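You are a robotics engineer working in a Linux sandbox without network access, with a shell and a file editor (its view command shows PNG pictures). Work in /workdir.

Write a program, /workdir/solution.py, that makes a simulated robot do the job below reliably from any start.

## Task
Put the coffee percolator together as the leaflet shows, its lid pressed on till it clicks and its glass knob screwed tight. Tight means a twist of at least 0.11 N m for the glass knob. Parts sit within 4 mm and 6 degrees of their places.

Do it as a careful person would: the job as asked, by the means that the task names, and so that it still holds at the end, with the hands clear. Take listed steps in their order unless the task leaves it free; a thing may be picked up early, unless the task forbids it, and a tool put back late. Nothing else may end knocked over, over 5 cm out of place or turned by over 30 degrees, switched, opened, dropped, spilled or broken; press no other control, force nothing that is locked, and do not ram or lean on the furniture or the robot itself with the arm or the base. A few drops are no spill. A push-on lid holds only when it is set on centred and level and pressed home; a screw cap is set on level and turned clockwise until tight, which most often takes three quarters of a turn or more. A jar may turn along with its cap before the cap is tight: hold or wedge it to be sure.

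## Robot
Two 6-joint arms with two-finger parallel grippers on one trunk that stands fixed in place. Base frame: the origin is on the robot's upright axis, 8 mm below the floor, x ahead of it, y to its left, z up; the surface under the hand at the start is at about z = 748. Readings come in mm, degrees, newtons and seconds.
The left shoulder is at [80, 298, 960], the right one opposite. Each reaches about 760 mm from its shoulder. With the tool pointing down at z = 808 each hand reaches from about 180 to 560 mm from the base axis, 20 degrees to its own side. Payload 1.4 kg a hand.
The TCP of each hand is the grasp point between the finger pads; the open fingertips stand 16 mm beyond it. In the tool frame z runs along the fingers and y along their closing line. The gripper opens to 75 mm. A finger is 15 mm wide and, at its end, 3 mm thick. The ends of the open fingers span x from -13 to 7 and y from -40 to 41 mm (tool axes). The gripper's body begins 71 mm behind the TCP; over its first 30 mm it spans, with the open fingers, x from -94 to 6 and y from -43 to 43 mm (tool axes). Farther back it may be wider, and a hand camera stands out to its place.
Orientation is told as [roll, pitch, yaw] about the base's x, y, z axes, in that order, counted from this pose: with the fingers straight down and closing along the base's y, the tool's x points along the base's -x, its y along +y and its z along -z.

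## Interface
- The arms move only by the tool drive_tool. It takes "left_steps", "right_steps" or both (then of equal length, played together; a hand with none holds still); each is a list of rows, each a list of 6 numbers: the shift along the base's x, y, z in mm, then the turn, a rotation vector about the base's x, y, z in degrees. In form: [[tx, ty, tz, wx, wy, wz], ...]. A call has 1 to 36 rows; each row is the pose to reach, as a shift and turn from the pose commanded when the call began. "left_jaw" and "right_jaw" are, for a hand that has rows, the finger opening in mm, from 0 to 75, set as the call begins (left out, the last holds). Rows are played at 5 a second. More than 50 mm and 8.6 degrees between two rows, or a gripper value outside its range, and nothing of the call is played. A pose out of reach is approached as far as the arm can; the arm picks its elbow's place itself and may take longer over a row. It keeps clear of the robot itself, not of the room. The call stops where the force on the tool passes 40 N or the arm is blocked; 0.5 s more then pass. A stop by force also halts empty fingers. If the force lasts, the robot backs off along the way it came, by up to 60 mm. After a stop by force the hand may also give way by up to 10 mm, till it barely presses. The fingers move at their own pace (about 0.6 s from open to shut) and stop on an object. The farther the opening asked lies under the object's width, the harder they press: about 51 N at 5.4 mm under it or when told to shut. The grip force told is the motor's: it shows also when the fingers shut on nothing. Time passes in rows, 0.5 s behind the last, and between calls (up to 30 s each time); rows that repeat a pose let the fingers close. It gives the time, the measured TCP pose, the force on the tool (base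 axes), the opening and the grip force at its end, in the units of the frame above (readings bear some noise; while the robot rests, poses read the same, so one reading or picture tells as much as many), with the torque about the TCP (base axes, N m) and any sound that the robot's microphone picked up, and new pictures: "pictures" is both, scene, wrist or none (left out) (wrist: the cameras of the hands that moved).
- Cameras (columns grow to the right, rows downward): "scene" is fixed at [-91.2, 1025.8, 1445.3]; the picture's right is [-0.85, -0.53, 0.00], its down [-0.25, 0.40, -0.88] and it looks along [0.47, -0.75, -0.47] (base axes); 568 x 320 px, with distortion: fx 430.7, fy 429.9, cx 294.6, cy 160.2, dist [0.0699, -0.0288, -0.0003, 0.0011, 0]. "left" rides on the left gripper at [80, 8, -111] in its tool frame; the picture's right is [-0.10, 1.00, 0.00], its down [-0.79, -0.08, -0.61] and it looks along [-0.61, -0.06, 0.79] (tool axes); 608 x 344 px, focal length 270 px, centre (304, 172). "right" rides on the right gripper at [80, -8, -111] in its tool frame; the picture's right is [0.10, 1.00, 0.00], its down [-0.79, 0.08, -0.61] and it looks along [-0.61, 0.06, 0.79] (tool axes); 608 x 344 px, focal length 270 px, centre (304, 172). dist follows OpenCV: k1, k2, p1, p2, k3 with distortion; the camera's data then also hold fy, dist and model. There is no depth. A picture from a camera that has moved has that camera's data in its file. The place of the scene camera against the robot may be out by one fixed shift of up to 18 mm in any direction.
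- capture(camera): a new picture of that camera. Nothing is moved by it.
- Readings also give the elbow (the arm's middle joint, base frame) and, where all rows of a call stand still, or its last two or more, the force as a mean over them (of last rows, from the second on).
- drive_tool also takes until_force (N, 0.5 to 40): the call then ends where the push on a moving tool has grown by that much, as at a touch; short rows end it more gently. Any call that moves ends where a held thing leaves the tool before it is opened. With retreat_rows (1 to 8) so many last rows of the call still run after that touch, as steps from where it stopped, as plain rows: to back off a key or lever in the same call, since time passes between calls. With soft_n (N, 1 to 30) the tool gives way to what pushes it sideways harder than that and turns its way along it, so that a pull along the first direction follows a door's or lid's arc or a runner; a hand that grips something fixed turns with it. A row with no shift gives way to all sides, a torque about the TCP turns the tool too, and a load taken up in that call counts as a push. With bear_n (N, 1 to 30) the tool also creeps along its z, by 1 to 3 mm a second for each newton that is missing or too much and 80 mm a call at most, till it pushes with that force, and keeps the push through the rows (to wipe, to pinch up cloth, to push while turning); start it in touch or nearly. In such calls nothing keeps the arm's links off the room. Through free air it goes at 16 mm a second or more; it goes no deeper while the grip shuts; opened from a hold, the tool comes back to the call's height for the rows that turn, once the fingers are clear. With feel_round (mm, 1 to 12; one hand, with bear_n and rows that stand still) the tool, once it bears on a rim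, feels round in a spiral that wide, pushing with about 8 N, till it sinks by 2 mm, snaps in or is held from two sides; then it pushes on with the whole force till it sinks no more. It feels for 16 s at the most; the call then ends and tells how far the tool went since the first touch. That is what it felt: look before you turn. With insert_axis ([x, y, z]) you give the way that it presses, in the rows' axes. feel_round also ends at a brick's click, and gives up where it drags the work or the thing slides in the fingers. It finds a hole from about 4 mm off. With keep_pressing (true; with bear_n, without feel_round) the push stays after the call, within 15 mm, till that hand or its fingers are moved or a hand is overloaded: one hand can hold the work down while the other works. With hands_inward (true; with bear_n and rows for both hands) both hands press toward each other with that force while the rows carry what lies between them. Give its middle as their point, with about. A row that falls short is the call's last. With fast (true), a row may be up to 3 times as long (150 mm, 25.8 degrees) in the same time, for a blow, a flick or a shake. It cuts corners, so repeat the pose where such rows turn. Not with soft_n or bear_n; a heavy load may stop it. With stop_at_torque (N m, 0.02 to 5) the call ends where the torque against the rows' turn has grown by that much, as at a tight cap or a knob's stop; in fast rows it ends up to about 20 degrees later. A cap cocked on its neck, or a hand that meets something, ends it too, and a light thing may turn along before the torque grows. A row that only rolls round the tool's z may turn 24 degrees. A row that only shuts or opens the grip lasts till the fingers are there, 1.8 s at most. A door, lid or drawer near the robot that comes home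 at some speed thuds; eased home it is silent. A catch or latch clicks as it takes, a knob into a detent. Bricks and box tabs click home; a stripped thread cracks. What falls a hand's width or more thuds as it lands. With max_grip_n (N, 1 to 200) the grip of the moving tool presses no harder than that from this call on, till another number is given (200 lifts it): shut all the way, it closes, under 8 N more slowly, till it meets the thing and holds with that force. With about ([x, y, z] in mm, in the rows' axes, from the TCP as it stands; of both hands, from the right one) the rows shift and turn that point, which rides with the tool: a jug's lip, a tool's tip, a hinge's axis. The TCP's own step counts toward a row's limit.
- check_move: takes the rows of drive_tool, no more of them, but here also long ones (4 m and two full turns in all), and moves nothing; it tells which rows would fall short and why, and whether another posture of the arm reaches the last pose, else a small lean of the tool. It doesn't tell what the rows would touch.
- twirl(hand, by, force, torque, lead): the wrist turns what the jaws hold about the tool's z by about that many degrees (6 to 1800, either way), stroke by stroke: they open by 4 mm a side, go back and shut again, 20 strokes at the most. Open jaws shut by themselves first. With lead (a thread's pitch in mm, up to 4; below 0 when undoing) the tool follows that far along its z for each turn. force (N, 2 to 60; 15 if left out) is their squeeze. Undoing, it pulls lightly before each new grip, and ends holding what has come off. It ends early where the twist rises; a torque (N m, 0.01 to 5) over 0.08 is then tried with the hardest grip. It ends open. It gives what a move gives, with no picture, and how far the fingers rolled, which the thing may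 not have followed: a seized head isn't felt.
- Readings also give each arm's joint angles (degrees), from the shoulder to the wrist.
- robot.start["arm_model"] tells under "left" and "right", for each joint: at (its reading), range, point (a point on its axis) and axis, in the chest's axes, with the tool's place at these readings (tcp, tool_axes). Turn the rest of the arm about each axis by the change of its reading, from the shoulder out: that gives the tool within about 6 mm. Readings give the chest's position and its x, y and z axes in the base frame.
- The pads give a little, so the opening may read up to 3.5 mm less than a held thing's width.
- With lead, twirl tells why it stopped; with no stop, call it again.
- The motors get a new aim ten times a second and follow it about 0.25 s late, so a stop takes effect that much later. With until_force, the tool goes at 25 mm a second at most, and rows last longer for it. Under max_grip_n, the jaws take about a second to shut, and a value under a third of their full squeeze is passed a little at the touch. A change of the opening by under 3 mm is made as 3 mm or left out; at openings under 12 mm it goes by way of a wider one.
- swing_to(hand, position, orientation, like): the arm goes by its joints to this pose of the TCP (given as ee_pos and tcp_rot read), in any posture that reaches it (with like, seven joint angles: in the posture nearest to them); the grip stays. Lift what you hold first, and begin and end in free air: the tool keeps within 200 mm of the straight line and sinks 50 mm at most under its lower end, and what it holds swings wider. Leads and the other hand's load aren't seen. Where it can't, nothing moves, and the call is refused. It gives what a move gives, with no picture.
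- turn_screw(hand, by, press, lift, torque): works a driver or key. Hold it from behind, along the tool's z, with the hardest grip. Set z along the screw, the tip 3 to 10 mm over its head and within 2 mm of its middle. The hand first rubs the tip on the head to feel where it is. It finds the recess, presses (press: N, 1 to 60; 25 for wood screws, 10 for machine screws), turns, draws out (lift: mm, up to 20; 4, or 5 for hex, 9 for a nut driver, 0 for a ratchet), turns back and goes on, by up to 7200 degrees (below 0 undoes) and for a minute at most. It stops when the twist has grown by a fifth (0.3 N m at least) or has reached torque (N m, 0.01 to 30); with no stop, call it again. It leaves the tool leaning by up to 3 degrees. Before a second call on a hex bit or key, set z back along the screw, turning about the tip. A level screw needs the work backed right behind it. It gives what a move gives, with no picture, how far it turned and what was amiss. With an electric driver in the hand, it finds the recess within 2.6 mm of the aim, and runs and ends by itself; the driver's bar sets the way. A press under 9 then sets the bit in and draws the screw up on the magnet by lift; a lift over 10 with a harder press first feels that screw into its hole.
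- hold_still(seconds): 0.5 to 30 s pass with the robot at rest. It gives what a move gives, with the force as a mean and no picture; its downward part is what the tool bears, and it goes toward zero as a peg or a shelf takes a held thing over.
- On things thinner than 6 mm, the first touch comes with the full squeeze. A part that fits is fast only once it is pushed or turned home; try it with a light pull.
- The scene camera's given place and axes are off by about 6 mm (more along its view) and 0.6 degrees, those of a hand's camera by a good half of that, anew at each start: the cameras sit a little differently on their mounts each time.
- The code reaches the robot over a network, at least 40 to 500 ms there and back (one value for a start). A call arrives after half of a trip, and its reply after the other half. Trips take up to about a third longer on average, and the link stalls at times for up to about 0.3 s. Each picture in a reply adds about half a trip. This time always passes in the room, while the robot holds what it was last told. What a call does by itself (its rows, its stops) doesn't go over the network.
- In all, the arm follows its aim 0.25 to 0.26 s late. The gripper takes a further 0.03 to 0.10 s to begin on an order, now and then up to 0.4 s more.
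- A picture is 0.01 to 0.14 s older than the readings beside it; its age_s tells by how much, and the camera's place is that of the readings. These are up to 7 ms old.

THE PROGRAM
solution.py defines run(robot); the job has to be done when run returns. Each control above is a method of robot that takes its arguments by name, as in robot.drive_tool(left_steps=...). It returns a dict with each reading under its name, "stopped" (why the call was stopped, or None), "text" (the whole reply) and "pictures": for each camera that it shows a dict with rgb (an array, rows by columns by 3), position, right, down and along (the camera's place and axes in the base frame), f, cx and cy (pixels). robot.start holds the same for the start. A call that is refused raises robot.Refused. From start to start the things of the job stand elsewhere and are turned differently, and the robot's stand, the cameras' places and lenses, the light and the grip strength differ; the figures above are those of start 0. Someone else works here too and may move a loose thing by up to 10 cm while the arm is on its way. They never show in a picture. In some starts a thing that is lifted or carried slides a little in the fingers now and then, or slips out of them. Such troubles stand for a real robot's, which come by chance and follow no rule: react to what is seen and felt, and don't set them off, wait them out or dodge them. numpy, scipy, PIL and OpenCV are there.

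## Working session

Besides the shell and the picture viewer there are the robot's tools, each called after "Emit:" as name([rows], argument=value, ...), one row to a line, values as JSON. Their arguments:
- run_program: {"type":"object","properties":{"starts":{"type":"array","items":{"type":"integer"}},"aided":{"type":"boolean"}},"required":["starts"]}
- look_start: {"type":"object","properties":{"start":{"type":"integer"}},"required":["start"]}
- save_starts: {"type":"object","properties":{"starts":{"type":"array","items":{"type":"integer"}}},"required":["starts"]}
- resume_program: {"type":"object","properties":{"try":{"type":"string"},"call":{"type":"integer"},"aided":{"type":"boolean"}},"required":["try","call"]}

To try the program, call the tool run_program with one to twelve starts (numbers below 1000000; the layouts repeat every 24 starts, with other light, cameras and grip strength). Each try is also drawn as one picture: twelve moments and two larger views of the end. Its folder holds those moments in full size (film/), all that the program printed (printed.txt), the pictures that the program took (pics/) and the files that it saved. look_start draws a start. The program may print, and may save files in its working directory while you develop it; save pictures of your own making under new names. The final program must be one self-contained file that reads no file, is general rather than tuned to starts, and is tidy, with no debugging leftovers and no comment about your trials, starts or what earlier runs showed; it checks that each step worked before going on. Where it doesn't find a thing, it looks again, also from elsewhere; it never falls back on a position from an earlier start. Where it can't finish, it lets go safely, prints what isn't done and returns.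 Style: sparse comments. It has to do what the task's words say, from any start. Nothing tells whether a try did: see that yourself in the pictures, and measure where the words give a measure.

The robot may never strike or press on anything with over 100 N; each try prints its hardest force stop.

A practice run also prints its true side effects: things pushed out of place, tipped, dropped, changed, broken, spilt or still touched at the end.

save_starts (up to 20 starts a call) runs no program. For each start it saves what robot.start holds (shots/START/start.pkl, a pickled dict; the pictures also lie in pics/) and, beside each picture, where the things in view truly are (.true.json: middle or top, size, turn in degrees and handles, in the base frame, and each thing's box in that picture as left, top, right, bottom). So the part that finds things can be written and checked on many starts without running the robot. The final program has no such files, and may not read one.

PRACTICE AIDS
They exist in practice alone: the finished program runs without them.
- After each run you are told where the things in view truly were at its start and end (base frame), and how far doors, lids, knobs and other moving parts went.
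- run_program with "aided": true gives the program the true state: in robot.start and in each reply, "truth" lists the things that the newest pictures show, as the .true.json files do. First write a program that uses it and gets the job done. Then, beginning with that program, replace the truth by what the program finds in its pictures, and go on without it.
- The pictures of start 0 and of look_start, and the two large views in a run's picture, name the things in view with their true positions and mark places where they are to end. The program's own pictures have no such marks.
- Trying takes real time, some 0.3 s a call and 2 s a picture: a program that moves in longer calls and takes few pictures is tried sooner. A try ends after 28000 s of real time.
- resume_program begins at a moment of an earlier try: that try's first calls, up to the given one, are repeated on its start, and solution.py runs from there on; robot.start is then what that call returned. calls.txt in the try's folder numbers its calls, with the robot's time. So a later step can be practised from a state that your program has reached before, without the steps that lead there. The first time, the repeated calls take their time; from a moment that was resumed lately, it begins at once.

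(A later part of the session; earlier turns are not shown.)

```bash
cd /workdir && cat mod/30_see.py mod/40_scene.py
```

```text
# ---------------------------------------------------------------- seeing

def ramp(x, low, high):
    return np.clip((x - low) / (high - low), 0, 1)


@dataclass(eq=False)
class Station:
    """Where a picture was taken from: joint readings, a correction of the tool's pose, and how large that may be."""
    arm: Limb
    q: np.ndarray
    fix: np.ndarray = field(default_factory=lambda: np.zeros(6))
    slack: tuple = (0.5, 0.5, 0.5, 0.1, 0.1, 0.1)

    def frames(self):
        return chain(self.arm.side, self.q, self.arm.errors)

    def camera(self):
        return self.frames()[6] @ motion(self.fix) @ self.arm.mount


class View:
    """A hand camera's picture."""

    def __init__(self, reply, arm, other):
        picture = reply["pictures"][arm.name]
        self.rgb, self.f = picture["rgb"], picture["f"]
        self.centre = np.array([picture["cx"], picture["cy"]]) - 0.5
        self.arm, self.opening = arm, reply[arm.name + "_opening"]
        self.station = Station(arm, solve_joints(arm.side, camera_pose(picture) @ inv(arm.told_mount))[0])
        self.other = Station(other, other.read_joints(reply))
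        self.other_opening = reply[other.name + "_opening"]
        rgb = self.rgb.astype("f4")
        grey = rgb.mean(2, keepdims=True)
        self.image = cv2.GaussianBlur(2 * rgb - grey, (0, 0), 0.5)
        self.light = cv2.GaussianBlur(grey, (0, 0), 3) + 20
        self.update()

    def update(self):
        self.X = self.station.camera()
        beside = inv(self.X) @ self.other.frames()[6]
        self.clear = self.uncovered([apply(inv(self.arm.mount), piece) for piece in hand_pieces(self.opening)[:-1]], 3)
        self.clear &= self.uncovered([apply(beside, piece) for piece in hand_pieces(self.other_opening) + list(CAMERA_PIECES)], 1)
        self.clear = np.pad(self.clear[4:-4, 4:-4], 4)

    def uncovered(self, pieces, margin):
        covered = np.zeros(self.rgb.shape[:2], "u1")
        for piece in pieces:
            if piece[:, 2].min() > 5:
                cv2.fillConvexPoly(covered, cv2.convexHull(self.project(piece).round().astype("i4")), 1)
        return cv2.dilate(covered, np.ones((2 * margin + 1,) * 2, "u1")) == 0

    @property
    def tool(self):
        return self.X @ inv(self.arm.mount)

    def shift(self, by):
        """Takes the picture to have been made that far from where the readings say, and only roughly there."""
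        self.station.fix[:3] += by @ self.tool[:3, :3]
        self.station.slack = (5, 5, 5, 0.3, 0.3, 0.3)
        self.update()

    def project(self, points):
        return self.centre + self.f * points[..., :2] / np.maximum(points[..., 2:], 1)

    def pixels(self, points):
        return self.project(apply(inv(self.X), points))

    def index(self, uv):
        rows, columns = self.clear.shape
        return np.clip(uv[..., 1] + 0.5, 0, rows - 1).astype(int), np.clip(uv[..., 0] + 0.5, 0, columns - 1).astype(int)

    def without(self, things):
        """The clear pixels that none of these things covers."""
        hulls = [apply(inv(self.X) @ thing.X, thing.shape.hull).reshape(-1, 18, 3) for thing in things]
        return self.clear & self.uncovered([pair for rings in hulls for pair in np.hstack([rings[:-1], rings[1:]])], 2)

    def tint(self):
        """Warmth, greenness and brightness."""
        r, g, b = np.log(cv2.GaussianBlur(self.rgb.astype("f4"), (0, 0), 0.9) + 6).transpose(2, 0, 1)
        return np.dstack([r - b, g - (r + b) / 2, (r + g + b) / 3])

    @cached_property
    def layers(self):
        """Edge strength in eight directions, then how well each of the parts' colours fits."""
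        smooth = cv2.GaussianBlur(self.image, (0, 0), 0.6)
        gx, gy = (cv2.Sobel(smooth, -1, *order, scale=1 / 8) / self.light[..., None] for order in ((1, 0), (0, 1)))
        xx, yy, xy = (cv2.GaussianBlur(p.mean(2), (0, 0), 0.7) for p in (gx * gx, gy * gy, gx * gy))
        total = xx + yy + 0.014 ** 2
        edges = [np.maximum(((xx - yy) * np.cos(a) + 2 * xy * np.sin(a)) / total, 0) ** 2 for a in np.arange(8) * np.pi / 4]
        edges = [e - cv2.blur(e, (21, 21)) for e in edges]
        return (np.array(edges + self.colours()) * 127).astype("i1")

    def colours(self):
        warm, green, bright = cv2.split(self.tint() - self.arm.table_tint)
        rough = np.sqrt(cv2.GaussianBlur((bright - cv2.GaussianBlur(bright, (0, 0), 3)) ** 2, (0, 0), 1.5))
        blue = ramp(-warm, 0.2, 0.4) * ramp(-green, 0.03, 0.06)
        gold = ramp(warm, 0.15, 0.3) * ramp(green, 0.01, 0.05)
        red = ramp(warm, 0.1, 0.3) * ramp(-green, 0.06, 0.14)
        grey = ramp(-warm, 0.03, 0.08) * ramp(warm, -0.32, -0.24) * ramp(bright, -1.3, -0.9)
        wire = ramp(-abs(warm + 0.05), -0.2, -0.12) * ramp(rough, 0.02, 0.06) * ramp(bright, -1.1, -0.7)
        table = ramp(-abs(warm - 0.01), -0.075, -0.045) * ramp(-abs(green), -0.03, -0.018) * ramp(bright, -0.7, -0.5)
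        return [blue, gold, red, grey, wire, table * ramp(-rough, -0.08, -0.04)]

    def on_plane(self, height):
        """Where each pixel's ray meets a level plane."""
        rows, columns = self.clear.shape
        uv = grid(np.arange(rows), np.arange(columns))[:, ::-1]
        rays = np.c_[(uv - self.centre) / self.f, np.ones(len(uv))] @ self.X[:3, :3].T
        reach = (height - self.X[2, 3]) / np.minimum(rays[:, 2:], -1e-3)
        return (self.X[:3, 3] + rays * reach).reshape(rows, columns, 3)

    def match(self, Z, points, tangents, sigma, contrast=0.04):
        """Ties model edges, placed by Z in the camera's frame, to the nearest edges of the picture."""
        x = apply(Z, points)
        uv = self.project(x)
        along = unit(self.project(apply(Z, points + 0.1 * tangents)) - uv)
        normal = along[:, ::-1] * (1, -1)
        offsets = span(round(12 * sigma) / 4 + 0.75, 0.25)
        lines = uv[:, None] + normal[:, None] * offsets[:, None]
        values = sum(cv2.remap(self.image, (lines + along[:, None] * k).astype("f4"), None, cv2.INTER_LINEAR,
                               borderMode=cv2.BORDER_REPLICATE) for k in (-1.5, -0.5, 0.5, 1.5)) / 4
        slope = norm(values[:, 4:] - values[:, :-4], axis=2) / 3 ** 0.5 / self.light[self.index(uv)][:, None]
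        before, middle, after, offsets = slope[:, :-2], slope[:, 1:-1], slope[:, 2:], offsets[3:-3]
        merit = (middle > before) * (middle >= after) * middle ** 2 / (middle ** 2 + contrast ** 2)
        merit *= np.exp(-0.5 * (offsets / sigma) ** 2)
        best = np.arange(len(uv)), merit.argmax(1)
        bend = np.minimum(before[best] - 2 * middle[best] + after[best], -1e-6)
        gap = offsets[best[1]] + np.clip(0.125 * (before[best] - after[best]) / bend, -0.2, 0.2)
        pull = np.c_[normal, -(normal * x[:, :2]).sum(1) / x[:, 2]] * (self.f / x[:, 2:]) @ Z[:3, :3]
        J = np.c_[pull, np.cross(points, pull) * RAD]
        weight = merit[best] / (1 + merit[best].sum() / 30) / max(sigma, 0.8) ** 2
        return Sighting(self.station, Z, J.T @ (J * weight[:, None]), J.T @ (weight * gap), merit[best].mean(), len(uv))

    def shows(self, thing, points, others):
        Z = inv(self.X) @ thing.X
        x = apply(Z, points)
        seen = self.clear[self.index(self.project(x))] & (x[:, 2] > 20)
        for other in others:
            if other is not thing and seen.any():
                seen[seen] = ~other.shape.hides(apply(inv(other.X) @ thing.X, points[seen]), (inv(other.X) @ self.X)[:3, 3])
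        return seen

    def outline(self, thing, others):
        eye = (inv(thing.X) @ self.X)[:3, 3]
        points, tangents = thing.shape.edges(eye, 2.5 * norm(eye - thing.shape.height * UP) / self.f)
        seen = self.shows(thing, points, others)
        return points[seen], tangents[seen], seen.mean()

    def sight(self, thing, sigma, others=()):
        points, tangents, share = self.outline(thing, others)
        if len(points) < 8:
            return None
        sighting = self.match(inv(self.X) @ thing.X, points, tangents, sigma)
        sighting.thing, sighting.share = thing, share
        ray = points.mean(0) - inv(sighting.Z)[:3, 3]
        sighting.loosen(np.r_[ray, 0, 0, 0] * thing.shape.rough / norm(points.std(0)))
        return sighting

    def rater(self, thing, others):
        """A function that rates changes of the thing's pose by the edges and colour in the picture."""
        Z = inv(self.X) @ thing.X
        points, tangents, _ = self.outline(thing, others)
        points, tangents = (a[::1 + len(points) // 160] for a in (points, tangents))
        slant = bearing(self.project(apply(Z, points + 0.1 * tangents)) - self.project(apply(Z, points)))
        skin = thing.shape.skin
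        skin = skin[self.shows(thing, skin, others) & ~thing.shape.hides(skin, inv(Z)[:3, 3])]
        layer = np.r_[np.round(slant / 22.5 + 4).astype(int) % 8, np.full(len(skin), thing.shape.colour)]
        weights = np.r_[np.full(len(points), 1 / (len(points) + 20)), np.full(len(skin), 0.15 / (len(skin) + 5))]
        spots = np.c_[np.vstack([points, skin]), np.ones(len(layer))].astype("f4")

        def rate(changes):
            rows, columns = self.index(self.project(spots @ (Z @ changes)[:, :3].transpose(0, 2, 1).astype("f4")))
            return (self.layers[layer, rows, columns] * self.clear[rows, columns]) @ weights / 127
        return rate

    def votes(self, shape, places, clear):
        """For an upright shape at each place: sums and counts of its edges, its colour and table around it."""
        sums = np.zeros((2, 3, len(places)))
        into = inv(self.X).astype("f4")
        middle = apply(into, places + shape.height / 2 * UP)
        margin = self.f * shape.radius / np.maximum(middle[:, 2:], 1)
        near = (middle[:, 2] > 50) & (norm(middle, axis=1) < 620) & (abs(self.project(middle) - self.centre) < self.centre + margin).all(1)
        eye = self.X[:3, 3] - places
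        bins = (norm(eye[:, :2], axis=1) // 30) * 100 + np.clip(eye[:, 2] // 30, 0, 99)
        for key in np.unique(bins[near]):
            chosen = np.flatnonzero(near & (bins == key))
            points, tangents, skin, around = shape.pattern(key // 100 * 30 + 15, key % 100 * 30 + 15)
            facing = bearing(eye[chosen])
            axes = np.stack([direction(facing), direction(facing + 90), np.tile(UP, (len(chosen), 1))], 1) @ into[:3, :3].T
            origin = apply(into, places[chosen])[:, None]
            uv = self.project(origin + points @ axes)
            slant = bearing(self.project(origin + (points + 0.1 * tangents) @ axes) - uv)
            groups = ((uv, np.round(slant / 22.5 + 4).astype(int) % 8), (self.project(origin + skin @ axes), shape.colour),
                      (self.project(origin + around @ axes), TABLE))
            for k, (spots, layer) in enumerate(groups):
                rows, columns = self.index(spots)
                seen = clear[rows, columns] / max(rows.shape[1], 1)
                sums[:, k, chosen] = (self.layers[layer, rows, columns] * seen).sum(1) / 127, seen.sum(1)
        return sums * np.minimum(330 / norm(middle, axis=1), 1) ** 2


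@dataclass(eq=False)
class Sighting:
    """The normal equations of a thing's pose in one picture, about the pose Z."""
    station: Station
    Z: np.ndarray
    H: np.ndarray
    b: np.ndarray
    quality: float
    count: int
    thing: Thing = None
    share: float = 1.0
    misfit: float = 0.0

    def loosen(self, error):
        """Allows for an error of the pose of about this size and direction."""
        pull = self.H @ error
        self.H, self.b = self.H - np.outer(pull, pull) / (1 + pull @ error), self.b - pull * (self.b @ error) / (1 + pull @ error)


def adjust(sightings, table, arms=(), slack=1.0, doubt=np.inf):
    """One least-squares step for the things, the stations and the given arms. Returns the table's height."""
    things, stations = (list(dict.fromkeys(getattr(s, key) for s in sightings)) for key in ("thing", "station"))
    slots, size = {}, 1
    for block in things + stations + list(arms):
        width = 42 if block in arms else 6
        slots[block], size = np.arange(size, size + width), size + width
    H, b = np.zeros((size, size)), np.zeros(size)

    def add(where, J, weight, pull):
        H[np.ix_(where, where)] += J.T @ weight @ J
        b[where] += J.T @ pull

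    H[0, 0] = 1e-3 if arms else 1e9
    for thing in things:
        if thing.on_table:
            thing.expected[2, 3] = table
        weight = inv(thing.spread @ thing.spread.T)
        J = np.c_[np.eye(6), [0, 0, -thing.on_table, 0, 0, 0]]
        add(np.r_[slots[thing], 0], J, weight, weight @ twist(inv(thing.X) @ thing.expected))
    for station in stations:
        weight = np.diag((np.array(station.slack) * slack) ** -2)
        add(slots[station], np.eye(6), weight, -weight @ station.fix)
    for arm in arms:
        add(slots[arm], np.eye(42), LINK_ERROR_WEIGHTS, -LINK_ERROR_WEIGHTS @ arm.errors)
    frames = {station: station.frames() for station in stations}
    for s in sightings:
        station, links = s.station, frames[s.station]
        error = twist(inv(links[6] @ motion(station.fix) @ station.arm.mount @ s.Z) @ s.thing.X)
        pull = s.b - s.H @ error
        s.misfit = pull @ np.linalg.solve(s.H + 1e-3 * np.eye(6), pull) + norm(station.fix / station.slack / slack) ** 2
        where, J = [slots[s.thing], slots[station]], [np.eye(6), -carry(links[6], s.thing.X)]
        if station.arm in arms:
            where.append(slots[station.arm])
            J += [-carry(link, s.thing.X) for link in links]
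        trust = 1 / (1 + s.misfit / doubt)
        add(np.concatenate(where), np.hstack(J), s.H * trust, pull * trust)
    step = np.linalg.solve(H, b)
    for thing in things:
        thing.X = thing.X @ motion(step[slots[thing]])
    for station in stations:
        station.fix = station.fix + step[slots[station]]
    for arm in arms:
        arm.errors = arm.errors + step[slots[arm]]
    return table + step[0]


def fit(views, things, table, others=(), sigmas=(2, 1.5, 1, 0.8, 0.8), slack=1.0):
    """Draws the things onto their edges in the views."""
    sightings = []
    for sigma in sigmas:
        sightings = [s for view in views for thing in things if (s := view.sight(thing, sigma, [*things, *others]))]
        adjust(sightings, table, slack=slack)
        for view in views:
            view.X = view.station.camera()
    return sightings


def seek(views, thing, others=()):
    """Moves the thing to its best pose within its slack, by sampling ever closer round the best ones."""
    raters = [view.rater(thing, others) for view in views]
    random = np.random.default_rng(0)
    steps = random.normal(size=(3000, 6)) * random.uniform(0.2, 1.4, (3000, 1))
    for spread in (0.3, 0.15, 0.08, 0):
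        steps[:, 5] = 0
        moves = steps * thing.slack
        changes = np.tile(np.eye(4), (len(steps), 1, 1))
        changes[:, :3, :3] = Rotation.from_rotvec(moves[:, 3:], degrees=True).as_matrix()
        changes[:, :3, 3] = moves[:, :3] + thing.pivot * (UP - changes[:, :3, 2])
        scores = np.mean([rate(changes) for rate in raters], 0) - 0.008 * (steps ** 2).sum(1)
        best = steps[np.argsort(-scores)[:50]]
        steps = np.vstack([best, np.repeat(best, 24, 0) + spread * random.normal(size=(1200, 6)) * random.random((1200, 6))])
    thing.X = thing.X @ changes[scores.argmax()]
    return scores.max()


def quality(sightings, thing):
    own = [s for s in sightings if s.thing is thing]
    return sum(s.quality * s.count for s in own) / (sum(s.count for s in own) + 3)


def fit_mount(views):
    """Finds where a camera truly sits on its hand, from the outline of the fingers."""
    arm = views[0].arm
    given = inv(arm.mount)
    Z = given
    ends = list(zip(FINGER_EDGE[:-1], FINGER_EDGE[1:], (10, 8, 8, 6, 8, 1, 3, 8, 10, 14, 14)))
    points = np.vstack([a + (np.arange(n)[:, None] + 0.5) / n * (b - a) for a, b, n in ends])
    tangents = np.vstack([np.tile(unit(b - a), (n, 1)) for a, b, n in ends])
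    J = carry(np.eye(4), arm.mount)
    weight = J.T @ np.diag(np.array([3, 3, 3, 0.3, 0.3, 0.3]) ** -2.0) @ J
    for sigma in (10, 8, 6, 4, 3, 2, 2, 1.5, 1, 1, 0.8):
        found = [view.match(Z, (points + (0, view.opening / 2, 0)) * flip, tangents * flip, sigma, 0.2)
                 for view in views for flip in ((1, 1, 1), (1, -1, 1))]
        pull = sum(s.b for s in found) + weight @ twist(inv(Z) @ given)
        Z = Z @ motion(np.linalg.solve(sum(s.H for s in found) + weight, pull))
    arm.mount = inv(Z)


def fit_table_tint(views, table):
    """The commonest warm tint in the middle of the work area is the table's."""
    samples = []
    for view in views:
        inside = (abs(view.on_plane(table)[..., :2] - (480, 20)) < (190, 240)).all(2)
        samples.append(view.tint()[inside & view.clear])
    samples = np.vstack(samples)
    samples = samples[(samples[:, 0] > -0.05) & (samples[:, 2] > np.percentile(samples[:, 2], 90) - 0.5)]
    tint = np.median(samples, 0)
    for width in (0.1, 0.05, 0.03):
        tint = np.median(samples[abs(samples[:, 0] - tint[0]) < width], 0)
    views[0].arm.table_tint = tint


def likeness(views, shape, places, others=()):
    """How well an upright shape at each of the places fits the views, from 0 to about 1."""
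    sums, counts = sum(view.votes(shape, places, view.without(others)) for view in views)
    edges, colour, around = np.maximum(sums, 0) / (counts + 0.15)
    return 2 * edges * (0.05 + 0.95 * colour) * (0.3 + 0.7 * around)


def likely_places(views, shape, places):
    """Those places at which at least one view, and a fair share of all, shows the shape's colour."""
    hits, seen = np.zeros((2, len(places)))
    for view in views:
        at = view.index(view.pixels(places + shape.skin.mean(0)))
        size = int(shape.radius * 1.3) | 1
        hits += view.clear[at] & (cv2.blur(view.layers[shape.colour].astype("u1"), (size, size))[at] > 15)
        seen += view.clear[at]
    return places[hits > 0.3 * seen]


def peaks(places, scores, count, apart):
    found = []
    scores = scores.copy()
    while len(found) < count and len(scores) and scores.max() > 0:
        found.append(places[scores.argmax()])
        scores[norm(places - found[-1], axis=1) < apart] = 0
    return found


# ---------------------------------------------------------------- the table and what is on it

AREA_LOW, AREA_HIGH = np.array([180, -520]), np.array([940, 520])
CELL = 5
HANDLE = np.array([(70, 0, 119), (85, 0, 119), (100, 0, 105), (100, 0, 90), (100, 0, 75), (100, 0, 60), (85, 0, 42), (70, 0, 42)])
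SPOUT = np.array([(-62, 0, 130), (-68, 0, 136), (-60, 5, 136), (-60, -5, 136)])
POSTS = {POT: [(0, 60, 152), (75, 13, 128), (97, 13, 128), (-66, 17, 143)], STEM: [(0, 34, 10), (0, 12, 160)],
         LID: [(0, 57, 15), (0, 35, 22), (0, 13, 39)], PLATE: [(0, 46, 3), (0, 11, 15)]}
IMPOSSIBLE = 1000


class Scene:
    def __init__(self, arms):
        self.arms = arms
        self.table = 742.0
        self.things = {}
        self.sightings = []
        self.handle = 0.0
        self.crown_top = POT_HEIGHT
        self.bare = np.zeros((AREA_HIGH - AREA_LOW) // CELL, bool)
        self.room = np.zeros(self.bare.shape)

    def others(self, shape):
        return [thing for thing in self.things.values() if thing.shape is not shape]

    def places(self, step):
        return grid(*(np.arange(low, high, step) for low, high in zip(AREA_LOW, AREA_HIGH)), [self.table])

    def refine(self, doubts=(20, 20)):
        for doubt in doubts:
            self.table = adjust(self.sightings, self.table, self.arms, doubt=doubt)

    def spot_alone(self, view, shape):
        """Finds a coloured part in a single view whose place is only roughly known."""
        places = likely_places([view], shape, self.places(5))
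        for place in peaks(places, likeness([view], shape, places), 1, 0):
            ray = place + shape.height / 2 * UP - view.X[:3, 3]
            places = place + grid(span(12, 2), span(12, 2), span(0.12, 0.03)) @ np.array([(1, 0, 0), (0, 1, 0), ray])
            scores = likeness([view], shape, places)
            thing = Thing(shape, pose(places[scores.argmax()]), (30, 30, 20, 3, 3, 1), False)
            found = fit([view], [thing], self.table, sigmas=(4, 3, 2, 2, 1.5, 1, 0.8), slack=0.01)
            if scores.max() > 0.2 and quality(found, thing) > 0.5 and found[0].share > 0.6:
                return found
        return []

    def calibrate(self, views):
        """Finds the arms' errors from the coloured parts, seen from several places."""
        self.sightings = []
        for shape in (POT, LID, FILTER, RING):
            found = [s for view in views for s in self.spot_alone(view, shape)]
            groups = [[s for s in found if norm(s.thing.foot - lead.thing.foot) < 50] for lead in found]
            group = max(groups, key=len, default=[])
            if len(group) > 1:
                thing = Thing(shape, pose(np.mean([s.thing.foot for s in group], 0)))
                for s in group:
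                    s.thing = thing
                self.sightings += group
        self.refine((1e5, 1e3, 100, 20, 20))
        for view in views:
            view.update()

    def search(self, views, shape, places):
        """The best match of a shape standing at one of the places: its score, the thing and its sightings."""
        others = self.others(shape)
        for other in others:
            if other.on_table:
                places = places[norm((places - other.foot)[:, :2], axis=1) > shape.radius + other.shape.radius - 8]
        places = likely_places(views, shape, places)
        best = (0, None)
        for place in peaks(places, likeness(views, shape, places, others), 3, 15):
            close = place + grid(span(3, 1), span(3, 1), [0])
            scores = likeness(views, shape, close, others)
            if scores.max() > best[0]:
                best = scores.max(), close[scores.argmax()]
        if best[1] is None:
            return 0, None, []
        thing = Thing(shape, pose(best[1]))
        return best[0], thing, fit(views, [thing], self.table, others, (2, 1.5, 1, 0.8), slack=1.0)

    def find(self, views, shape, near=None, reach=0, enough=0.22):
        """Looks for a part on the table, everywhere or around a place, and notes where it is."""
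        places = self.places(3) if near is None else grid(span(reach, 2), span(reach, 2), [0]) + (*near[:2], self.table)
        score, thing, found = self.search(views, shape, places)
        say('  find', shape.name, score, thing and thing.foot, thing and quality(found, thing))  # DEV
        if score <= enough:
            return None
        self.things[shape] = thing
        return found

    def learn(self, sightings, views):
        self.sightings += [s for s in sightings if s.quality > 0.5 and s.thing.shape not in (SPRING, KNOB)]
        self.refine()
        for view in views:
            view.update()

    def find_handle(self, views):
        angles = np.arange(0, 360, 3)
        pot = self.things[POT]
        spots = np.array([apply(pose(pot.foot, (0, 0, angle)), np.vstack([HANDLE, SPOUT])) for angle in angles])
        scores = np.zeros(len(angles))
        for view in views:
            at = view.index(view.pixels(spots))
            blue = view.layers[BLUE][at] / 127 - view.layers[TABLE][at] / 127 - 0.3
            scores += (blue * view.without(self.things.values())[at]).sum(1)
        self.handle = angles[scores.argmax()]

    def map_table(self, views):
        """Notes where bare table was seen or a part stands, and how far each place is from anything else."""
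        places = self.places(CELL)
        bare = self.bare.ravel()
        for view in views:
            at = view.index(view.pixels(places))
            steep = unit(view.X[:3, 3] - places)[:, 2] > 0.5
            bare |= view.clear[at] & steep & (view.layers[TABLE][at] > 80)
        for thing in self.things.values():
            bare |= norm((places - thing.foot)[:, :2], axis=1) < thing.shape.radius + 9
        closed = cv2.morphologyEx(self.bare.astype("u1"), cv2.MORPH_CLOSE, np.ones((3, 3), "u1"))
        self.room = cv2.distanceTransform(np.pad(closed, 1), cv2.DIST_L2, 5)[1:-1, 1:-1] * CELL

    def room_at(self, points):
        cells = np.clip(np.round((points[..., :2] - AREA_LOW) / CELL).astype(int), 0, np.array(self.room.shape) - 1)
        return self.room[cells[..., 0], cells[..., 1]]

    def posts_of(self, shape, foot, turn=0):
        """A part as upright cylinders: x, y, radius and top."""
        own = POSTS.get(shape, [(0, shape.radius, shape.height + 2)]) + [(0, 25, self.crown_top)] * (shape is POT)
        return np.array([(*(foot + away * direction(self.handle + turn))[:2], r, self.table + z) for away, r, z in own])

    def posts(self, but=()):
        posts = [self.posts_of(shape, thing.foot) for shape, thing in self.things.items() if shape not in but]
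        return np.vstack([(0, 0, 90, 1500), *posts])

    def strangeness(self, points):
        """A cost for points that are low over places which are not bare."""
        return 4 * np.sqrt(((points[:, 2] < self.table + 55) & (self.room_at(points) == 0)).sum())


def gap_to(points, posts):
    aside = np.hypot(points[:, :1] - posts[:, 0], points[:, 1:2] - posts[:, 1]) - posts[:, 2]
    return np.maximum(aside, points[:, 2:] - posts[:, 3]).min()


def nearness(gap):
    return max(14 - gap, 0) ** 2 / 2 + IMPOSSIBLE * (gap < 3)
```

```bash
cd /workdir && cat mod/50_plan.py
```

```text
# ---------------------------------------------------------------- planning

FINGERTIP = np.array([6.8, 0, 15.5])
BACK = pose((0, 0, -55))
PITCHES = np.r_[15:45:3, 45:54:1.5, 54:60:0.75, 60:80:3]
STEM_TIP, TUBE_TOP, NECK_TOP, WALL = 161.0, 129.0, 180.0, 54.0
RELAY_COST = 45
ARMS_APART = 55


@dataclass
class Handling:
    """How a part is gripped, and the heights of its foot as it meets what is in the pot, is let go and sits."""
    grips: tuple
    width: float
    force: float
    steepest: float
    meets: float
    let_go: float
    sits: float
    jaw: float = 0


HANDLING = {
    POT: Handling((128, 133, 138), 16, 200, 0, 0, 0, 0),
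    STEM: Handling((128,), 12, 40, 54, 150, 4, 4),
    SPRING: Handling((9, 12), 15, 15, 50, STEM_TIP, 122, 70),
    BASKET: Handling((18, 26), 15, 40, 50, STEM_TIP, 118, 90),
    FILTER: Handling((13, 22), 22, 30, 45, STEM_TIP, 108, 93),
    PLATE: Handling((5, 7), 22, 40, 50, STEM_TIP, 137, 130),
    LID: Handling((22, 27), 26, 40, 36, 150, 142, 142),
    RING: Handling((2,), 42, 200, 50, NECK_TOP, 176, 162, jaw=36.5),
    KNOB: Handling((3.5, 8), 41, 25, 36, NECK_TOP, 178, 170.1),
}


def filled(pieces):
    points = np.vstack([(piece[:, None] * s + piece * (1 - s)).reshape(-1, 3) for piece in pieces for s in (0.17, 0.33, 0.5)])
    return thinned(np.vstack([*pieces, points]))


def thinned(points):
    return points[np.unique(np.round(points / 14), axis=0, return_index=True)[1]]


@lru_cache
def hand_points(opening):
    return filled([*hand_pieces(opening), *CAMERA_PIECES, grid((-80, -8), (-36, 36), (-275, -200))])


def forearm_points(arm, X):
    elbow, wrist = (frame[:3, 3] for frame in chain(arm.side, solve_joints(arm.side, X)[0])[2:4])
    aside = 30 * direction(bearing(wrist - elbow) + 90)
    return np.vstack([np.linspace(elbow, wrist, 10) - 35 * UP + side * aside for side in (-1, 0, 1)])


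def strain(arm, X):
    """A cost for poses near or past the arm's limits."""
    errors = arm.errors.reshape(7, 6)
    q = solve_joints(arm.side, shifted(X, -errors[0, :3]))[0] - (errors[:6, 3:] * JOINT_AXES).sum(1)
    stretch = solve_joints(arm.side, X)[1] - np.clip(direction(q[..., 0]) @ errors[0, :3], -8, 3)
    camera = (X @ arm.mount)[..., :3, 3] - errors[0, :3]
    past = np.max([np.maximum(JOINT_LOW - q, q - JOINT_HIGH).max(-1) * 4, stretch - FULL_STRETCH, 200 - stretch,
                   np.minimum(TRUNK_FRONT - camera[..., 0], TRUNK_TOP - camera[..., 2])], 0)
    return np.maximum(past + 24, 0) ** 2 / 40 + IMPOSSIBLE * (past > 0)


def grasp_pose(place, heading, pitch):
    X = tool_pose((0, 0, 0), heading, pitch)
    return shifted(X, place - apply(X, FINGERTIP) - 1.5 * ramp(pitch, 50, 27) * direction(heading))


def within_reach(arm, X):
    """Leans the tool a little about its fingertips if the arm is too short for the pose."""
    leaning = (X @ pose(FINGERTIP, (0, -lean, 0)) @ pose(-FINGERTIP) for lean in np.arange(0, 3.1, 0.5))
    return next((Y for Y in leaning if (q := arm.joints_for(Y)) is not None and q[2] > JOINT_LOW[2]), X)


def stages(poses):
    return [between(A, B, s) for A, B in zip(poses, poses[1:]) for s in np.linspace(0, 1, 2 + int(distance(A, B) / 25))[1:]]


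def sweep(points, *poses):
    return np.vstack([apply(X, points) for X in stages(poses)])


def space_taken(arm, points, *poses):
    return thinned(np.vstack([part for X in (poses[0], *stages(poses)) for part in (apply(X, points), forearm_points(arm, X))]))


def way_up(arm, X, points, posts, level):
    """The cost and end of the best straight way from X to where the hand and its load are above this level."""
    rise = level - apply(X, points)[:, 2].min()
    if rise <= 0:
        return 0, X
    inward = bearing(arm.root - X[:3, 3])
    options = []
    for back, aside in [(0, 0), *product((25, 60, 100, 160), (0, -50, 50))]:
        end = shifted(X, rise * UP + back * direction(inward + aside))
        cost = 3 * strain(arm, end) + back / 50
        if cost < IMPOSSIBLE:
            cost += nearness(gap_to(sweep(points, X, end), posts))
        options.append((cost, end))
        if cost < 4:
            break
    return min(options, key=first)


def route(scene, arm, start, goal, points, heights=(), but=()):
    """The cost and poses of a way that leads over everything, or at one of the given heights if that is clear."""
    posts = scene.posts(but)
    options = []
    for level in (*np.add(scene.table, heights), max(posts[1:, 3].max(initial=0), scene.table + 160) + 30):
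        (up, A), (down, B) = (way_up(arm, X, points, posts, level) for X in (start, goal))
        across = sweep(points, A, B)
        cost = up + down + nearness(gap_to(across, posts) - 4) + scene.strangeness(across) + (level - scene.table) / 30
        options.append((cost, [X for X in (A, B) if X is not start and X is not goal] + [goal]))
    return min(options, key=first)


def work_costs(arm, shape, pot_foot):
    """For each pitch, the cost of putting the part into a pot that stands there."""
    handling = HANDLING[shape]
    X = pose(pot_foot + handling.grips[0] * UP, (0, 0, bearing(pot_foot - arm.root))) @ UPRIGHT_GRASPS
    costs = sum(strain(arm, shifted(X, height * UP)) for height in (handling.let_go, max(handling.meets, STEM_TIP) + 32))
    return costs + IMPOSSIBLE * (PITCHES > handling.steepest)


UPRIGHT_GRASPS = np.array([grasp_pose(np.zeros(3), 0, pitch) for pitch in PITCHES])


@dataclass(eq=False)
class Grasp:
    arm: Arm
    X: np.ndarray
    pitch: int
    height: float
    cost: float
    points: np.ndarray
    pull: np.ndarray = None
    upright: np.ndarray = None


@lru_cache
def approach_points(shape):
    return thinned(np.vstack([hand_points(HANDLING[shape].width + 22) - (0, 0, back) for back in (0, 22, 44, 66)]))


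def grasp_at(scene, shape, arm, X, pitch, height, cost):
    points = np.vstack([apply(X, approach_points(shape)), forearm_points(arm, X)])
    ground = apply(X, np.vstack([CAMERA_PIECES[0], HAND_PIECES[0]]))[:, 2].min() - scene.table
    cost += max(10 - ground, 0) ** 2 / 4 + IMPOSSIBLE * (ground < 1) + scene.strangeness(points)
    return Grasp(arm, X, pitch, height, cost, points[points[:, 2] < max(scene.table + 230, X[2, 3])])


def fallen_grasps(scene, spring):
    """A hand that leans back can stand the spring up by leaning forward. Any other only brings it nearer."""
    options = []
    for arm, end, aside, pitch in product(scene.arms, (0, 180), (0, -25, 25), (-26, -20, -14, 25, 38, 48)):
        height = 2 + max(-pitch, 0) / 6
        X = grasp_pose(np.r_[spring.middle[:2], scene.table + height], bearing(spring.X[:3, 2]) + end + aside, pitch)
        cost = 2 * max(strain(arm, X), strain(arm, X @ BACK)) + abs(aside) / 3 + (pitch + 26 if pitch < 0 else 3 * RELAY_COST)
        options.append(grasp_at(scene, SPRING, arm, X, 0, height, cost))
        options[-1].upright = inv(grasp_pose(10 * UP, 0, 52) if pitch < 0 else grasp_pose(height * UP, 0, pitch))
    return sorted(options, key=lambda grasp: grasp.cost)


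def hooks(scene, foot):
    """Rolled on its side the hand reaches farther, and a corner of the shut fingers can pull the plate by its hole."""
    options = []
    for arm, aside, roll, pitch in product(scene.arms, span(24, 12), (-80, -60, 60, 80), range(44, 72, 2)):
        heading = bearing(foot - arm.root)
        X = tool_pose((0, 0, 0), heading + aside, pitch) @ pose(turn=roll * UP)
        X = shifted(X, foot + (PLATE.height + 2) * UP + 3 * direction(heading) - apply(X, FINGERTIP))
        options.append(grasp_at(scene, PLATE, arm, X, -1, 0, 2 * strain(arm, X) + 2 * pitch + abs(aside) / 3))
        options[-1].pull = -55 * direction(heading)
        options[-1].points = np.vstack([options[-1].points, options[-1].points + options[-1].pull])
    return options


def grasps(scene, shape, foot):
    """All ways to get at a part that stands there, cheapest first."""
    handling = HANDLING[shape]
    options = []
    for arm, aside, height, side in product(scene.arms, span(60, 12), handling.grips, (-WALL, WALL) if shape is POT else (0,)):
        heading = bearing(foot - arm.root) + aside
        poses = pose(foot + height * UP + side * direction(heading + 90), (0, 0, heading)) @ UPRIGHT_GRASPS
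        costs = (abs(PITCHES - (40 if shape in (POT, STEM) else 24)) / 6) ** 1.5 + (aside / 25) ** 2
        costs += 2 * np.maximum(strain(arm, poses), strain(arm, poses @ BACK))
        costs += 3 * (height - handling.grips[0]) + max(-arm.side * foot[1], 0) / 30
        if shape is POT:
            wall_spanned = (POT_HEIGHT - height) * np.tan(PITCHES * RAD)
            costs += IMPOSSIBLE * ((wall_spanned > 33) | (abs(np.cos((heading - scene.handle) * RAD)) < 0.55))
        options += [grasp_at(scene, shape, arm, poses[k], k, height, costs[k]) for k in np.flatnonzero(costs < IMPOSSIBLE)]
    if shape is PLATE and all(grasp.cost > 2 * RELAY_COST for grasp in options):
        options = hooks(scene, foot)
    return sorted((grasp for grasp in options if grasp.cost < IMPOSSIBLE), key=lambda grasp: grasp.cost)


def best_grasp(options, shape, posts, pot_foot=None):
    """The cheapest grasp among the posts, and its cost. Given the pot's place, it must also serve to put the part in."""
    best, work = (IMPOSSIBLE, None), {}
    for grasp in options:
        cost = grasp.cost
        if cost >= best[0]:
            break
        if pot_foot is not None:
            if grasp.arm not in work:
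                work[grasp.arm] = work_costs(grasp.arm, shape, pot_foot)
            cost += work[grasp.arm][grasp.pitch]
        if cost < best[0]:
            best = min(best, (cost + nearness(gap_to(grasp.points, posts)), grasp), key=first)
    return best


class Outlook:
    """Rates how hard the rest of the job would be with one thing standing elsewhere."""

    def __init__(self, scene, moved):
        self.scene, self.moved = scene, moved
        self.parts = [shape for shape in PARTS if shape in scene.things or shape is moved]
        self.options, self.posts = {}, {}
        for i, shape in enumerate(self.parts):
            self.posts[shape] = scene.posts([moved, *self.parts[:i + 1]])
            if shape is not moved:
                options = grasps(scene, shape, scene.things[shape].foot)
                for grasp in options:
                    grasp.cost += min(nearness(gap_to(grasp.points, self.posts[shape])), 2 * RELAY_COST)
                self.options[shape] = sorted(options, key=lambda grasp: grasp.cost)

    def reach_cost(self, places):
        near, far = np.sort([norm((places - arm.root)[..., :2], axis=-1) for arm in self.scene.arms], 0)
        cost = np.maximum(abs(near - 420) - 50, 0) ** 2 / 300
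        return cost + np.maximum(far - 540, 0) ** 2 / (600 if self.moved is POT else 6000)

    def cost(self, foot, turn=0):
        own = self.scene.posts_of(self.moved, foot, turn)
        pot_foot = foot if self.moved is POT else self.scene.things[POT].foot
        total = self.reach_cost(foot)
        for shape in self.parts:
            if shape is self.moved:
                return total + best_grasp(grasps(self.scene, shape, foot), shape, self.posts[shape], pot_foot)[0]
            direct = best_grasp(self.options[shape], shape, own, pot_foot)[0]
            total += direct if direct < RELAY_COST else min(direct, RELAY_COST + best_grasp(self.options[shape], shape, own)[0], 300)
        return total

    def free_places(self, count):
        places, posts = self.scene.places(10), self.scene.posts([self.moved])
        gap = (norm(places[:, None, :2] - posts[:, :2], axis=2) - posts[:, 2]).min(1) - self.moved.radius
        room = self.scene.room_at(places) - self.moved.radius
        costs = self.reach_cost(places) + np.maximum(70 - gap, 0) ** 2 / 100 + np.maximum(45 - room, 0) ** 2 / 60
        return peaks(places, (gap > 14) * (room > 8) / (1 + costs), count, 25 if self.moved is POT else 50)


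def stand_for(outlook, start, hold):
    """The best place to set down a held thing: its cost, the poses that lead to just above it, and the turn."""
    scene, shape, arm, Z = outlook.scene, hold.shape, hold.arm, hold.Z
    held = start @ Z
    body = np.vstack([shape.hull, apply(pose(turn=(0, 0, scene.handle - bearing(held[:3, 0]))), np.vstack([HANDLE, SPOUT]))])
    points = np.vstack([hand_points(HANDLING[shape].width + 22), apply(Z, body if shape is POT else shape.hull)])
    posts, options = scene.posts([shape]), []
    for foot in outlook.free_places(40 if shape is POT else 12):
        later = None
        for aside in (0, -20, 20, -40, 40):
            heading = bearing(foot - arm.root) + aside
            X, turn = pose(foot + 14 * UP, (0, 0, heading)) @ inv(Z), heading - bearing(held[:3, 0])
            near = np.vstack([apply(shifted(X, -14 * UP), points), apply(X @ BACK, hand_points(50))])
            cost = strain(arm, X) + nearness(gap_to(near, posts)) + scene.strangeness(near) + abs(aside) / 20
            if cost < IMPOSSIBLE:
                later = outlook.cost(foot, turn) if later is None or shape is POT else later
                options.append((cost + later + norm(foot - held[:3, 3]) / 60, X, turn))
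    best = (3 * IMPOSSIBLE, None, 0)
    for cost, X, turn in sorted(options, key=first)[:40]:
        if cost < best[0]:
            way, poses = route(scene, arm, start, X, points, (14, 60), [shape])
            best = min(best, (cost + way, poses, turn), key=first)
    return best


def looking_at(arm, target, heading, pitch, away):
    X = tool_pose((0, 0, 0), heading, pitch)
    return shifted(X, target - apply(X @ arm.mount, away * unit(np.array([0, -0.12, 1]))))


def hands_gap(points, others):
    return cKDTree(others).query(points, distance_upper_bound=200)[0].min()


def lookout(scene, arm, target, busy, heading_of_other, best_pitch):
    """A pose from which this arm sees the target well and from the side, clear of the other arm's points."""
    points, posts = hand_points(75), scene.posts()
    options = []
    for aside, pitch, away in product(span(45, 15), (20, 30, 40), (250, 280, 320, 370, 430)):
        heading = bearing(target - arm.root) + aside
        X = looking_at(arm, target, heading, pitch, away)
        cost = strain(arm, X) + away / 20 + abs(pitch - best_pitch) / 3 + abs(aside) / 20 + 20 * np.cos((heading - heading_of_other) * RAD) ** 2
        if cost < min(options, key=first, default=[IMPOSSIBLE])[0]:
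            cost += nearness(gap_to(apply(X, points), posts) - 12) + nearness(hands_gap(space_taken(arm, points, X), busy) - ARMS_APART + 10)
        options.append((cost, X))
    return min(options, key=first)[1]
```

```bash
cd /workdir && cat mod/60_job.py
```

```text
# ---------------------------------------------------------------- handling things on the table

SURVEY = ((-35, 250, 1005, 5, 0), (-38, 400, 1005, 15, 0), (-5, 400, 1005, 15, 0), (-20, 440, 990, 20, -20))
SEARCH_ORDER = (POT, LID, FILTER, RING, BASKET, PLATE, STEM, KNOB, SPRING)
POT_WEIGHT = 4.5
SAG = 2 * UP


def homes(arm):
    return [tool_pose(arm.root + 220 * direction(angle * arm.side) + 1000 * UP, angle * arm.side, 8) for angle in (12, 42, 72)]


def loosely(X, shape):
    """A part where the lowered hand expects to see it."""
    slack = (2.3, 3, 3, 10, 0.3, 1) if tilt(X) > 45 else (3, 3, 2.3, 0.3, 0.3, 1)
    return Thing(shape, shifted(X, SAG), slack, False, shape.height / 2)


class Hold:
    """A part between the shut fingers. Z is its pose in the tool frame."""

    def __init__(self, arm, thing, tool, height):
        self.arm, self.shape, self.height, self.taken_at = arm, thing.shape, height, arm.tool
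        seen = inv(tool) @ thing.X
        x, y, z = apply(seen, height * UP)
        aside = np.sign(y) * WALL * (self.shape is POT)
        self.Z = pose((x, aside, z), (0, np.arctan2(seen[0, 2], seen[2, 2]) / RAD, 0)) @ pose(-height * UP)
        self.as_taken = self.Z
        self.slack = (2, 0.6, 3, 0.6, 1.5, 1) if self.shape is SPRING else (3, 0.6, 3, 0.6, 4, 1)

    @property
    def foot(self):
        return self.Z[:3, 3]

    @property
    def support(self):
        return (self.foot, POT_WEIGHT * UP) if self.shape is POT else None

    @property
    def firm(self):
        return 2 < self.arm.opening < HANDLING[self.shape].width + 3

    @property
    def rising(self):
        """How the shoulder alone moves the part, for each mm of height."""
        lever = self.arm.levers(self.arm.q, self.foot)[:3, 1]
        return lever / lever[2]

    def correct(self, excess):
        """The part seems this much higher than it is, so it lies elsewhere on the camera's line of sight."""
        ray = unit(self.foot - self.arm.mount[:3, 3])
        slope = self.arm.tool[2, :3] @ ray
        self.Z = self.as_taken = shifted(self.Z, -ray * excess * slope / (slope ** 2 + 0.05))
        self.slack = (0.5, *self.slack[1:])

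    def tool_for(self, foot, turn=0, lean=0):
        return pose(foot, (0, 0, bearing(foot - self.arm.root) + turn)) @ pose(turn=(0, -lean, 0)) @ inv(self.Z)


class Worker:
    def __init__(self, robot):
        self.body = Body(robot)
        self.arms = [Arm(name, self.body) for name in ("left", "right")]
        self.scene = Scene(self.arms)
        self.hold = None

    def other(self, arm):
        return self.arms[arm is self.arms[0]]

    def look(self, arm):
        view = View(self.body.call("capture", camera=arm.name), arm, self.other(arm))
        log('view', arm.name, self.body.reply, [(a.errors.copy(), a.mount, a.table_tint) for a in self.arms], self.scene.table)  # DEV
        return view

    def bulk(self, arm, jaw=None):
        points = hand_points(round(max(arm.opening, jaw or 0)))
        if self.hold and self.hold.arm is arm:
            points = np.vstack([points, apply(self.hold.Z, self.hold.shape.hull)])
        return points

    def make_room(self, arm, poses, jaw=None):
        other, needed = self.other(arm), space_taken(arm, self.bulk(arm, jaw), arm.tool, *poses)
        gaps = [hands_gap(space_taken(other, self.bulk(other), X), needed) for X in (other.tool, *homes(other))]
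        if gaps[0] < ARMS_APART:
            self.park(other, np.minimum(gaps[1:], ARMS_APART + 10).argmax())

    def leave_pot(self, arm):
        pot = self.scene.things.get(POT)
        if pot and norm((arm.tool[:3, 3] - pot.foot)[:2]) < 40:
            rise = self.scene.posts_of(POT, pot.foot)[:, 3].max() + 15 - apply(arm.tool, self.bulk(arm))[:, 2].min()
            goals = [shifted(arm.tool, by * UP) for by in np.arange(rise, 0, -8)]
            if goals := [goal for goal in goals if arm.joints_for(goal) is not None]:
                arm.move(goals[0], step=12, free=False)

    def travel(self, arm, goal, jaw=None, then=(), right_of_way=True):
        if distance(arm.tool, goal) > 12:
            self.leave_pot(arm)
            cost, poses = route(self.scene, arm, arm.tool, goal, self.bulk(arm, jaw))
            if cost > 100: say('  route cost', arm.name, cost)  # DEV
            if right_of_way:
                self.make_room(arm, [*poses, *then], jaw)
            arm.move(*poses, jaw=jaw)

    def park(self, arm, aside=0):
        self.travel(arm, homes(arm)[aside], right_of_way=False)

    def far_hand_last(self):
        return sorted(self.arms, key=lambda arm: -arm.side * arm.tool[1, 3])

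    def survey(self, wanted, swing=0):
        """Looks over the table with both hands, finds the wanted things and, from them, the arms' errors."""
        scene, views = self.scene, []
        for arm in self.far_hand_last():
            self.park(arm)
        for arm in self.arms:
            arm.move(tool_pose((290, 300 * arm.side, 1000), 0, 4), jaw=75)
            own = [self.look(arm)]
            for angle, away, height, pitch, aside in SURVEY:
                place = arm.root + away * direction((angle + swing) * arm.side) + height * UP
                arm.move(tool_pose(place, (angle + swing + aside) * arm.side, pitch), jaw=0)
                own.append(self.look(arm))
            arm.move(homes(arm)[0], jaw=40)
            own.append(self.look(arm))
            if not scene.sightings:
                fit_mount(own)
                for view in own:
                    view.update()
                fit_table_tint(own, scene.table)
            views += own
        fresh = not scene.sightings
        for _ in range(2 * fresh):
            scene.calibrate(views)
        known, scene.things = scene.things, {}
        for shape in SEARCH_ORDER:
            if shape in wanted and (found := scene.find(views, shape)):
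                scene.sightings = [s for s in scene.sightings if not (fresh and s.thing.shape is shape)]
                scene.learn(found, views)
        scene.things = {**known, **scene.things}
        if POT not in scene.things:
            raise Setback("the pot was not found")
        scene.find_handle(views)
        scene.map_table(views)
        say('table', scene.table, 'handle', scene.handle, truth(self, POT))  # DEV

    def check_upright(self, view, spring):
        scene, others = self.scene, self.scene.others(SPRING)
        lying = [loosely(pose(spring.foot + 7 * UP, angle * UP) @ pose((-10, 0, 0), (0, 90, 0)), SPRING) for angle in range(0, 180, 30)]
        score, best = max(((seek([view], thing, others), thing) for thing in lying), key=first)
        say(' lying', score, seek([view], loosely(spring.X, SPRING), others), bearing(best.X[:3, 2]), truth(self, SPRING))  # DEV
        if score > max(seek([view], loosely(spring.X, SPRING), others), 0.13) + 0.06:
            scene.things[SPRING] = Thing(SPRING, shifted(best.X, (scene.table + 7 - best.middle[2]) * UP))
            raise Fallen("the spring lies on its side")

    def close_in(self, shape, grasp, jaw):
        """Brings the fingers to a part on the table by sight. Returns the part and the tool's pose as seen."""
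        scene, arm, noted = self.scene, grasp.arm, self.scene.things[shape]
        say(shape.name, arm.name, 'cost', grasp.cost, 'pitch', PITCHES[grasp.pitch], 'h', grasp.height, 't', self.body.reply['clock'])  # DEV
        self.travel(arm, grasp.X @ BACK, jaw, then=[grasp.X])
        thing, earlier = loosely(noted.X, shape), []
        for step in range(5):
            views = [*earlier, self.look(arm)]
            if shape is SPRING and not step and not noted.fallen:
                self.check_upright(views[0], noted)
            found = fit(views, [thing], scene.table, scene.others(shape), slack=0.7) if step else []
            if quality(found[-1:], thing) < 0.45:
                views, earlier = views[-1:], views[-1:] * (shape is not SPRING)
                thing = replace(thing)
                seek(views, thing, scene.others(shape))
                found = fit(views, [thing], scene.table, scene.others(shape), slack=0.7)
            goal = within_reach(arm, shifted(grasp.X, thing.middle - noted.middle) @ inv(motion(views[-1].station.fix)))
            error = apply(goal, FINGERTIP) - apply(arm.tool, FINGERTIP)
            show(views[-1], [thing], 'pick')  # DEV
            say(' pick', qs(found), thing.foot - noted.foot, error)  # DEV
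            if quality(found[-1:], thing) < 0.45:
                scene.things.pop(shape)
                raise Setback(f"the {shape.name} is not where it was")
            if abs(error).max() < 1.5 or step == 4:
                return thing, views[-1].tool
            if step == 0:
                arm.move(shifted(goal @ pose((0, 0, -30)), 4 * UP), within_reach(arm, shifted(goal, 4 * UP)), step=15)
            arm.nudge(goal, FINGERTIP, (1.2, 1.2, 1, 1.5, 1.5, 5))

    def lift(self, arm, thing, tool, height, by):
        handling = HANDLING[thing.shape]
        arm.grip(handling.jaw, handling.force)
        self.hold = Hold(arm, thing, tool, height)
        say(' grip', arm.opening, self.body.reply[arm.name + '_grasp_force'])  # DEV
        if self.hold.firm:
            arm.move(shifted(arm.tool, by), step=8, push=self.hold.support, free=False)
        if not self.hold.firm:
            raise Setback(f"the fingers missed the {thing.shape.name}")
        return self.hold

    def take(self, shape, grasp):
        thing, tool = self.close_in(shape, grasp, HANDLING[shape].width + 22)
        self.scene.things.pop(shape)
        if thing.fallen:
            thing = Thing(shape, tool @ grasp.upright)
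        return self.lift(grasp.arm, thing, tool, grasp.height, 14 * UP + 3 * direction(bearing(grasp.arm.root - thing.foot)))

    def let_go(self, gap=12):
        arm, shape = self.hold.arm, self.hold.shape
        self.hold = None
        arm.play([arm.q])
        arm.grip(HANDLING[shape].width + gap)

    def set_down(self, tool):
        hold = self.hold
        hold.arm.move(shifted(tool, 3 * UP), step=6, push=hold.support, free=False)
        hold.arm.move(shifted(tool, -1.5 * UP), step=3, free=False)
        foot = apply(hold.arm.tool, hold.foot)
        self.let_go(22)
        self.scene.things[hold.shape] = Thing(hold.shape, pose((*foot[:2], self.scene.table)))
        hold.arm.move(hold.arm.tool @ BACK, step=15)

    def confirm(self, arm, shape):
        scene, views = self.scene, [self.look(arm)]
        thing = Thing(shape, scene.things[shape].X, (7, 7, 2, 0.3, 0.3, 1), False)
        seek(views, thing, scene.others(shape))
        found = fit(views, [thing], scene.table, scene.others(shape), slack=0.3)
        show(views[-1], [thing], 'confirm')  # DEV
        say(' confirm', qs(found), thing.foot - scene.things[shape].foot, truth(self, shape))  # DEV
        if quality(found, thing) < 0.5:
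            raise Setback(f"the {shape.name} did not end up where it was put")
        scene.things[shape] = Thing(shape, pose((*thing.foot[:2], scene.table)))

    def pull_in(self, shape, grasp):
        arm = grasp.arm
        self.close_in(shape, grasp, 0)
        arm.play([arm.q + arm.lead_for(arm.q, FINGERTIP, -force * UP) for force in (2, 4, 6, 6)])
        show(self.look(arm), [], 'touch'); say(self.body.reply[arm.name + '_ft_force'], apply(arm.tool, FINGERTIP), truth(self, shape))  # DEV
        arm.move(shifted(arm.tool, grasp.pull), step=6, push=(FINGERTIP, 2 * unit(grasp.pull) - 5 * UP))
        show(self.look(arm), [], 'pulled'); say(self.body.reply[arm.name + '_ft_force'], apply(arm.tool, FINGERTIP), truth(self, shape))  # DEV
        arm.move(arm.tool @ BACK, step=15)
        self.scene.things[shape].X = shifted(self.scene.things[shape].X, grasp.pull)
        self.confirm(arm, shape)

    def carry(self, outlook, hold):
        arm, shape = hold.arm, hold.shape
        cost, poses, turn = stand_for(outlook, arm.tool, hold)
        if poses is None:
            raise Setback(f"there is no room for the {shape.name}")
        say(' stand', cost, (poses[-1] @ hold.Z)[:3, 3], turn, len(poses))  # DEV
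        self.make_room(arm, poses)
        arm.move(*poses, step=25, push=hold.support)
        self.scene.handle += turn * (shape is POT)
        self.set_down(shifted(poses[-1], -14 * UP))
        if shape is SPRING:  # It is too small for one picture to tell its distance.
            self.survey([shape])
        else:
            self.confirm(arm, shape)

    def rearrange(self, shape, gain):
        """Stands a thing elsewhere if that makes the rest of the job easier by at least this much."""
        scene, thing = self.scene, self.scene.things[shape]
        effort, grasp = best_grasp(grasps(scene, shape, thing.foot), shape, scene.posts([shape]))
        if grasp is None:
            return False
        if grasp.pull is not None:
            self.pull_in(shape, grasp)
            return True
        outlook, hold = Outlook(scene, shape), Hold(grasp.arm, thing, grasp.X, grasp.height)
        now = outlook.cost(thing.foot)
        say('rearrange?', shape.name, now, effort)  # DEV
        if now < gain or now < gain + effort / 2 + stand_for(outlook, shifted(grasp.X, 14 * UP), hold)[0]:
            return False
        self.carry(outlook, self.take(shape, grasp))
        return True

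    def stand_up(self, spring):
        scene, options = self.scene, fallen_grasps(self.scene, spring)
        cost, grasp = best_grasp(options, SPRING, scene.posts([SPRING]))
        if grasp is not None:
            self.carry(Outlook(scene, SPRING), self.take(SPRING, grasp))
        elif not self.clear_way(SPRING, options):
            raise Setback("the fallen spring is out of reach")

    def clear_way(self, shape, options):
        """Moves aside one part that is in the way of the best grasp."""
        scene = self.scene
        grasp = best_grasp(options, shape, scene.posts([shape, *PARTS]))[1]
        return grasp is not None and any(
            gap_to(grasp.points, scene.posts_of(other.shape, other.foot)) < 10 and self.rearrange(other.shape, 20)
            for other in scene.others(shape) if other.shape is not POT)

    def fetch(self, shape):
        scene = self.scene
        for _ in range(9):
            if scene.things[shape].fallen:
                self.stand_up(scene.things[shape])
                continue
            options = grasps(scene, shape, scene.things[shape].foot)
            cost, grasp = best_grasp(options, shape, scene.posts([shape]), scene.things[POT].foot)
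            with suppress(Fallen):
                if cost < RELAY_COST + 15 or not (self.clear_way(shape, options) or self.rearrange(shape, 20)):
                    if grasp is None:
                        break
                    return self.take(shape, grasp)
        raise Setback(f"the {shape.name} is out of reach")

    def free_hands(self):
        """Puts back what is held, and leaves the hand open."""
        hold = self.hold
        if hold is None:
            return
        pot = self.scene.things.get(POT)
        in_pot = [pot is not None and norm((X[:3, 3] - pot.foot)[:2]) < 40 for X in (hold.taken_at, hold.arm.tool)]
        if hold.firm and not in_pot[0]:
            self.travel(hold.arm, shifted(hold.taken_at, 14 * UP))
            self.set_down(hold.taken_at)
        else:
            self.let_go()
```

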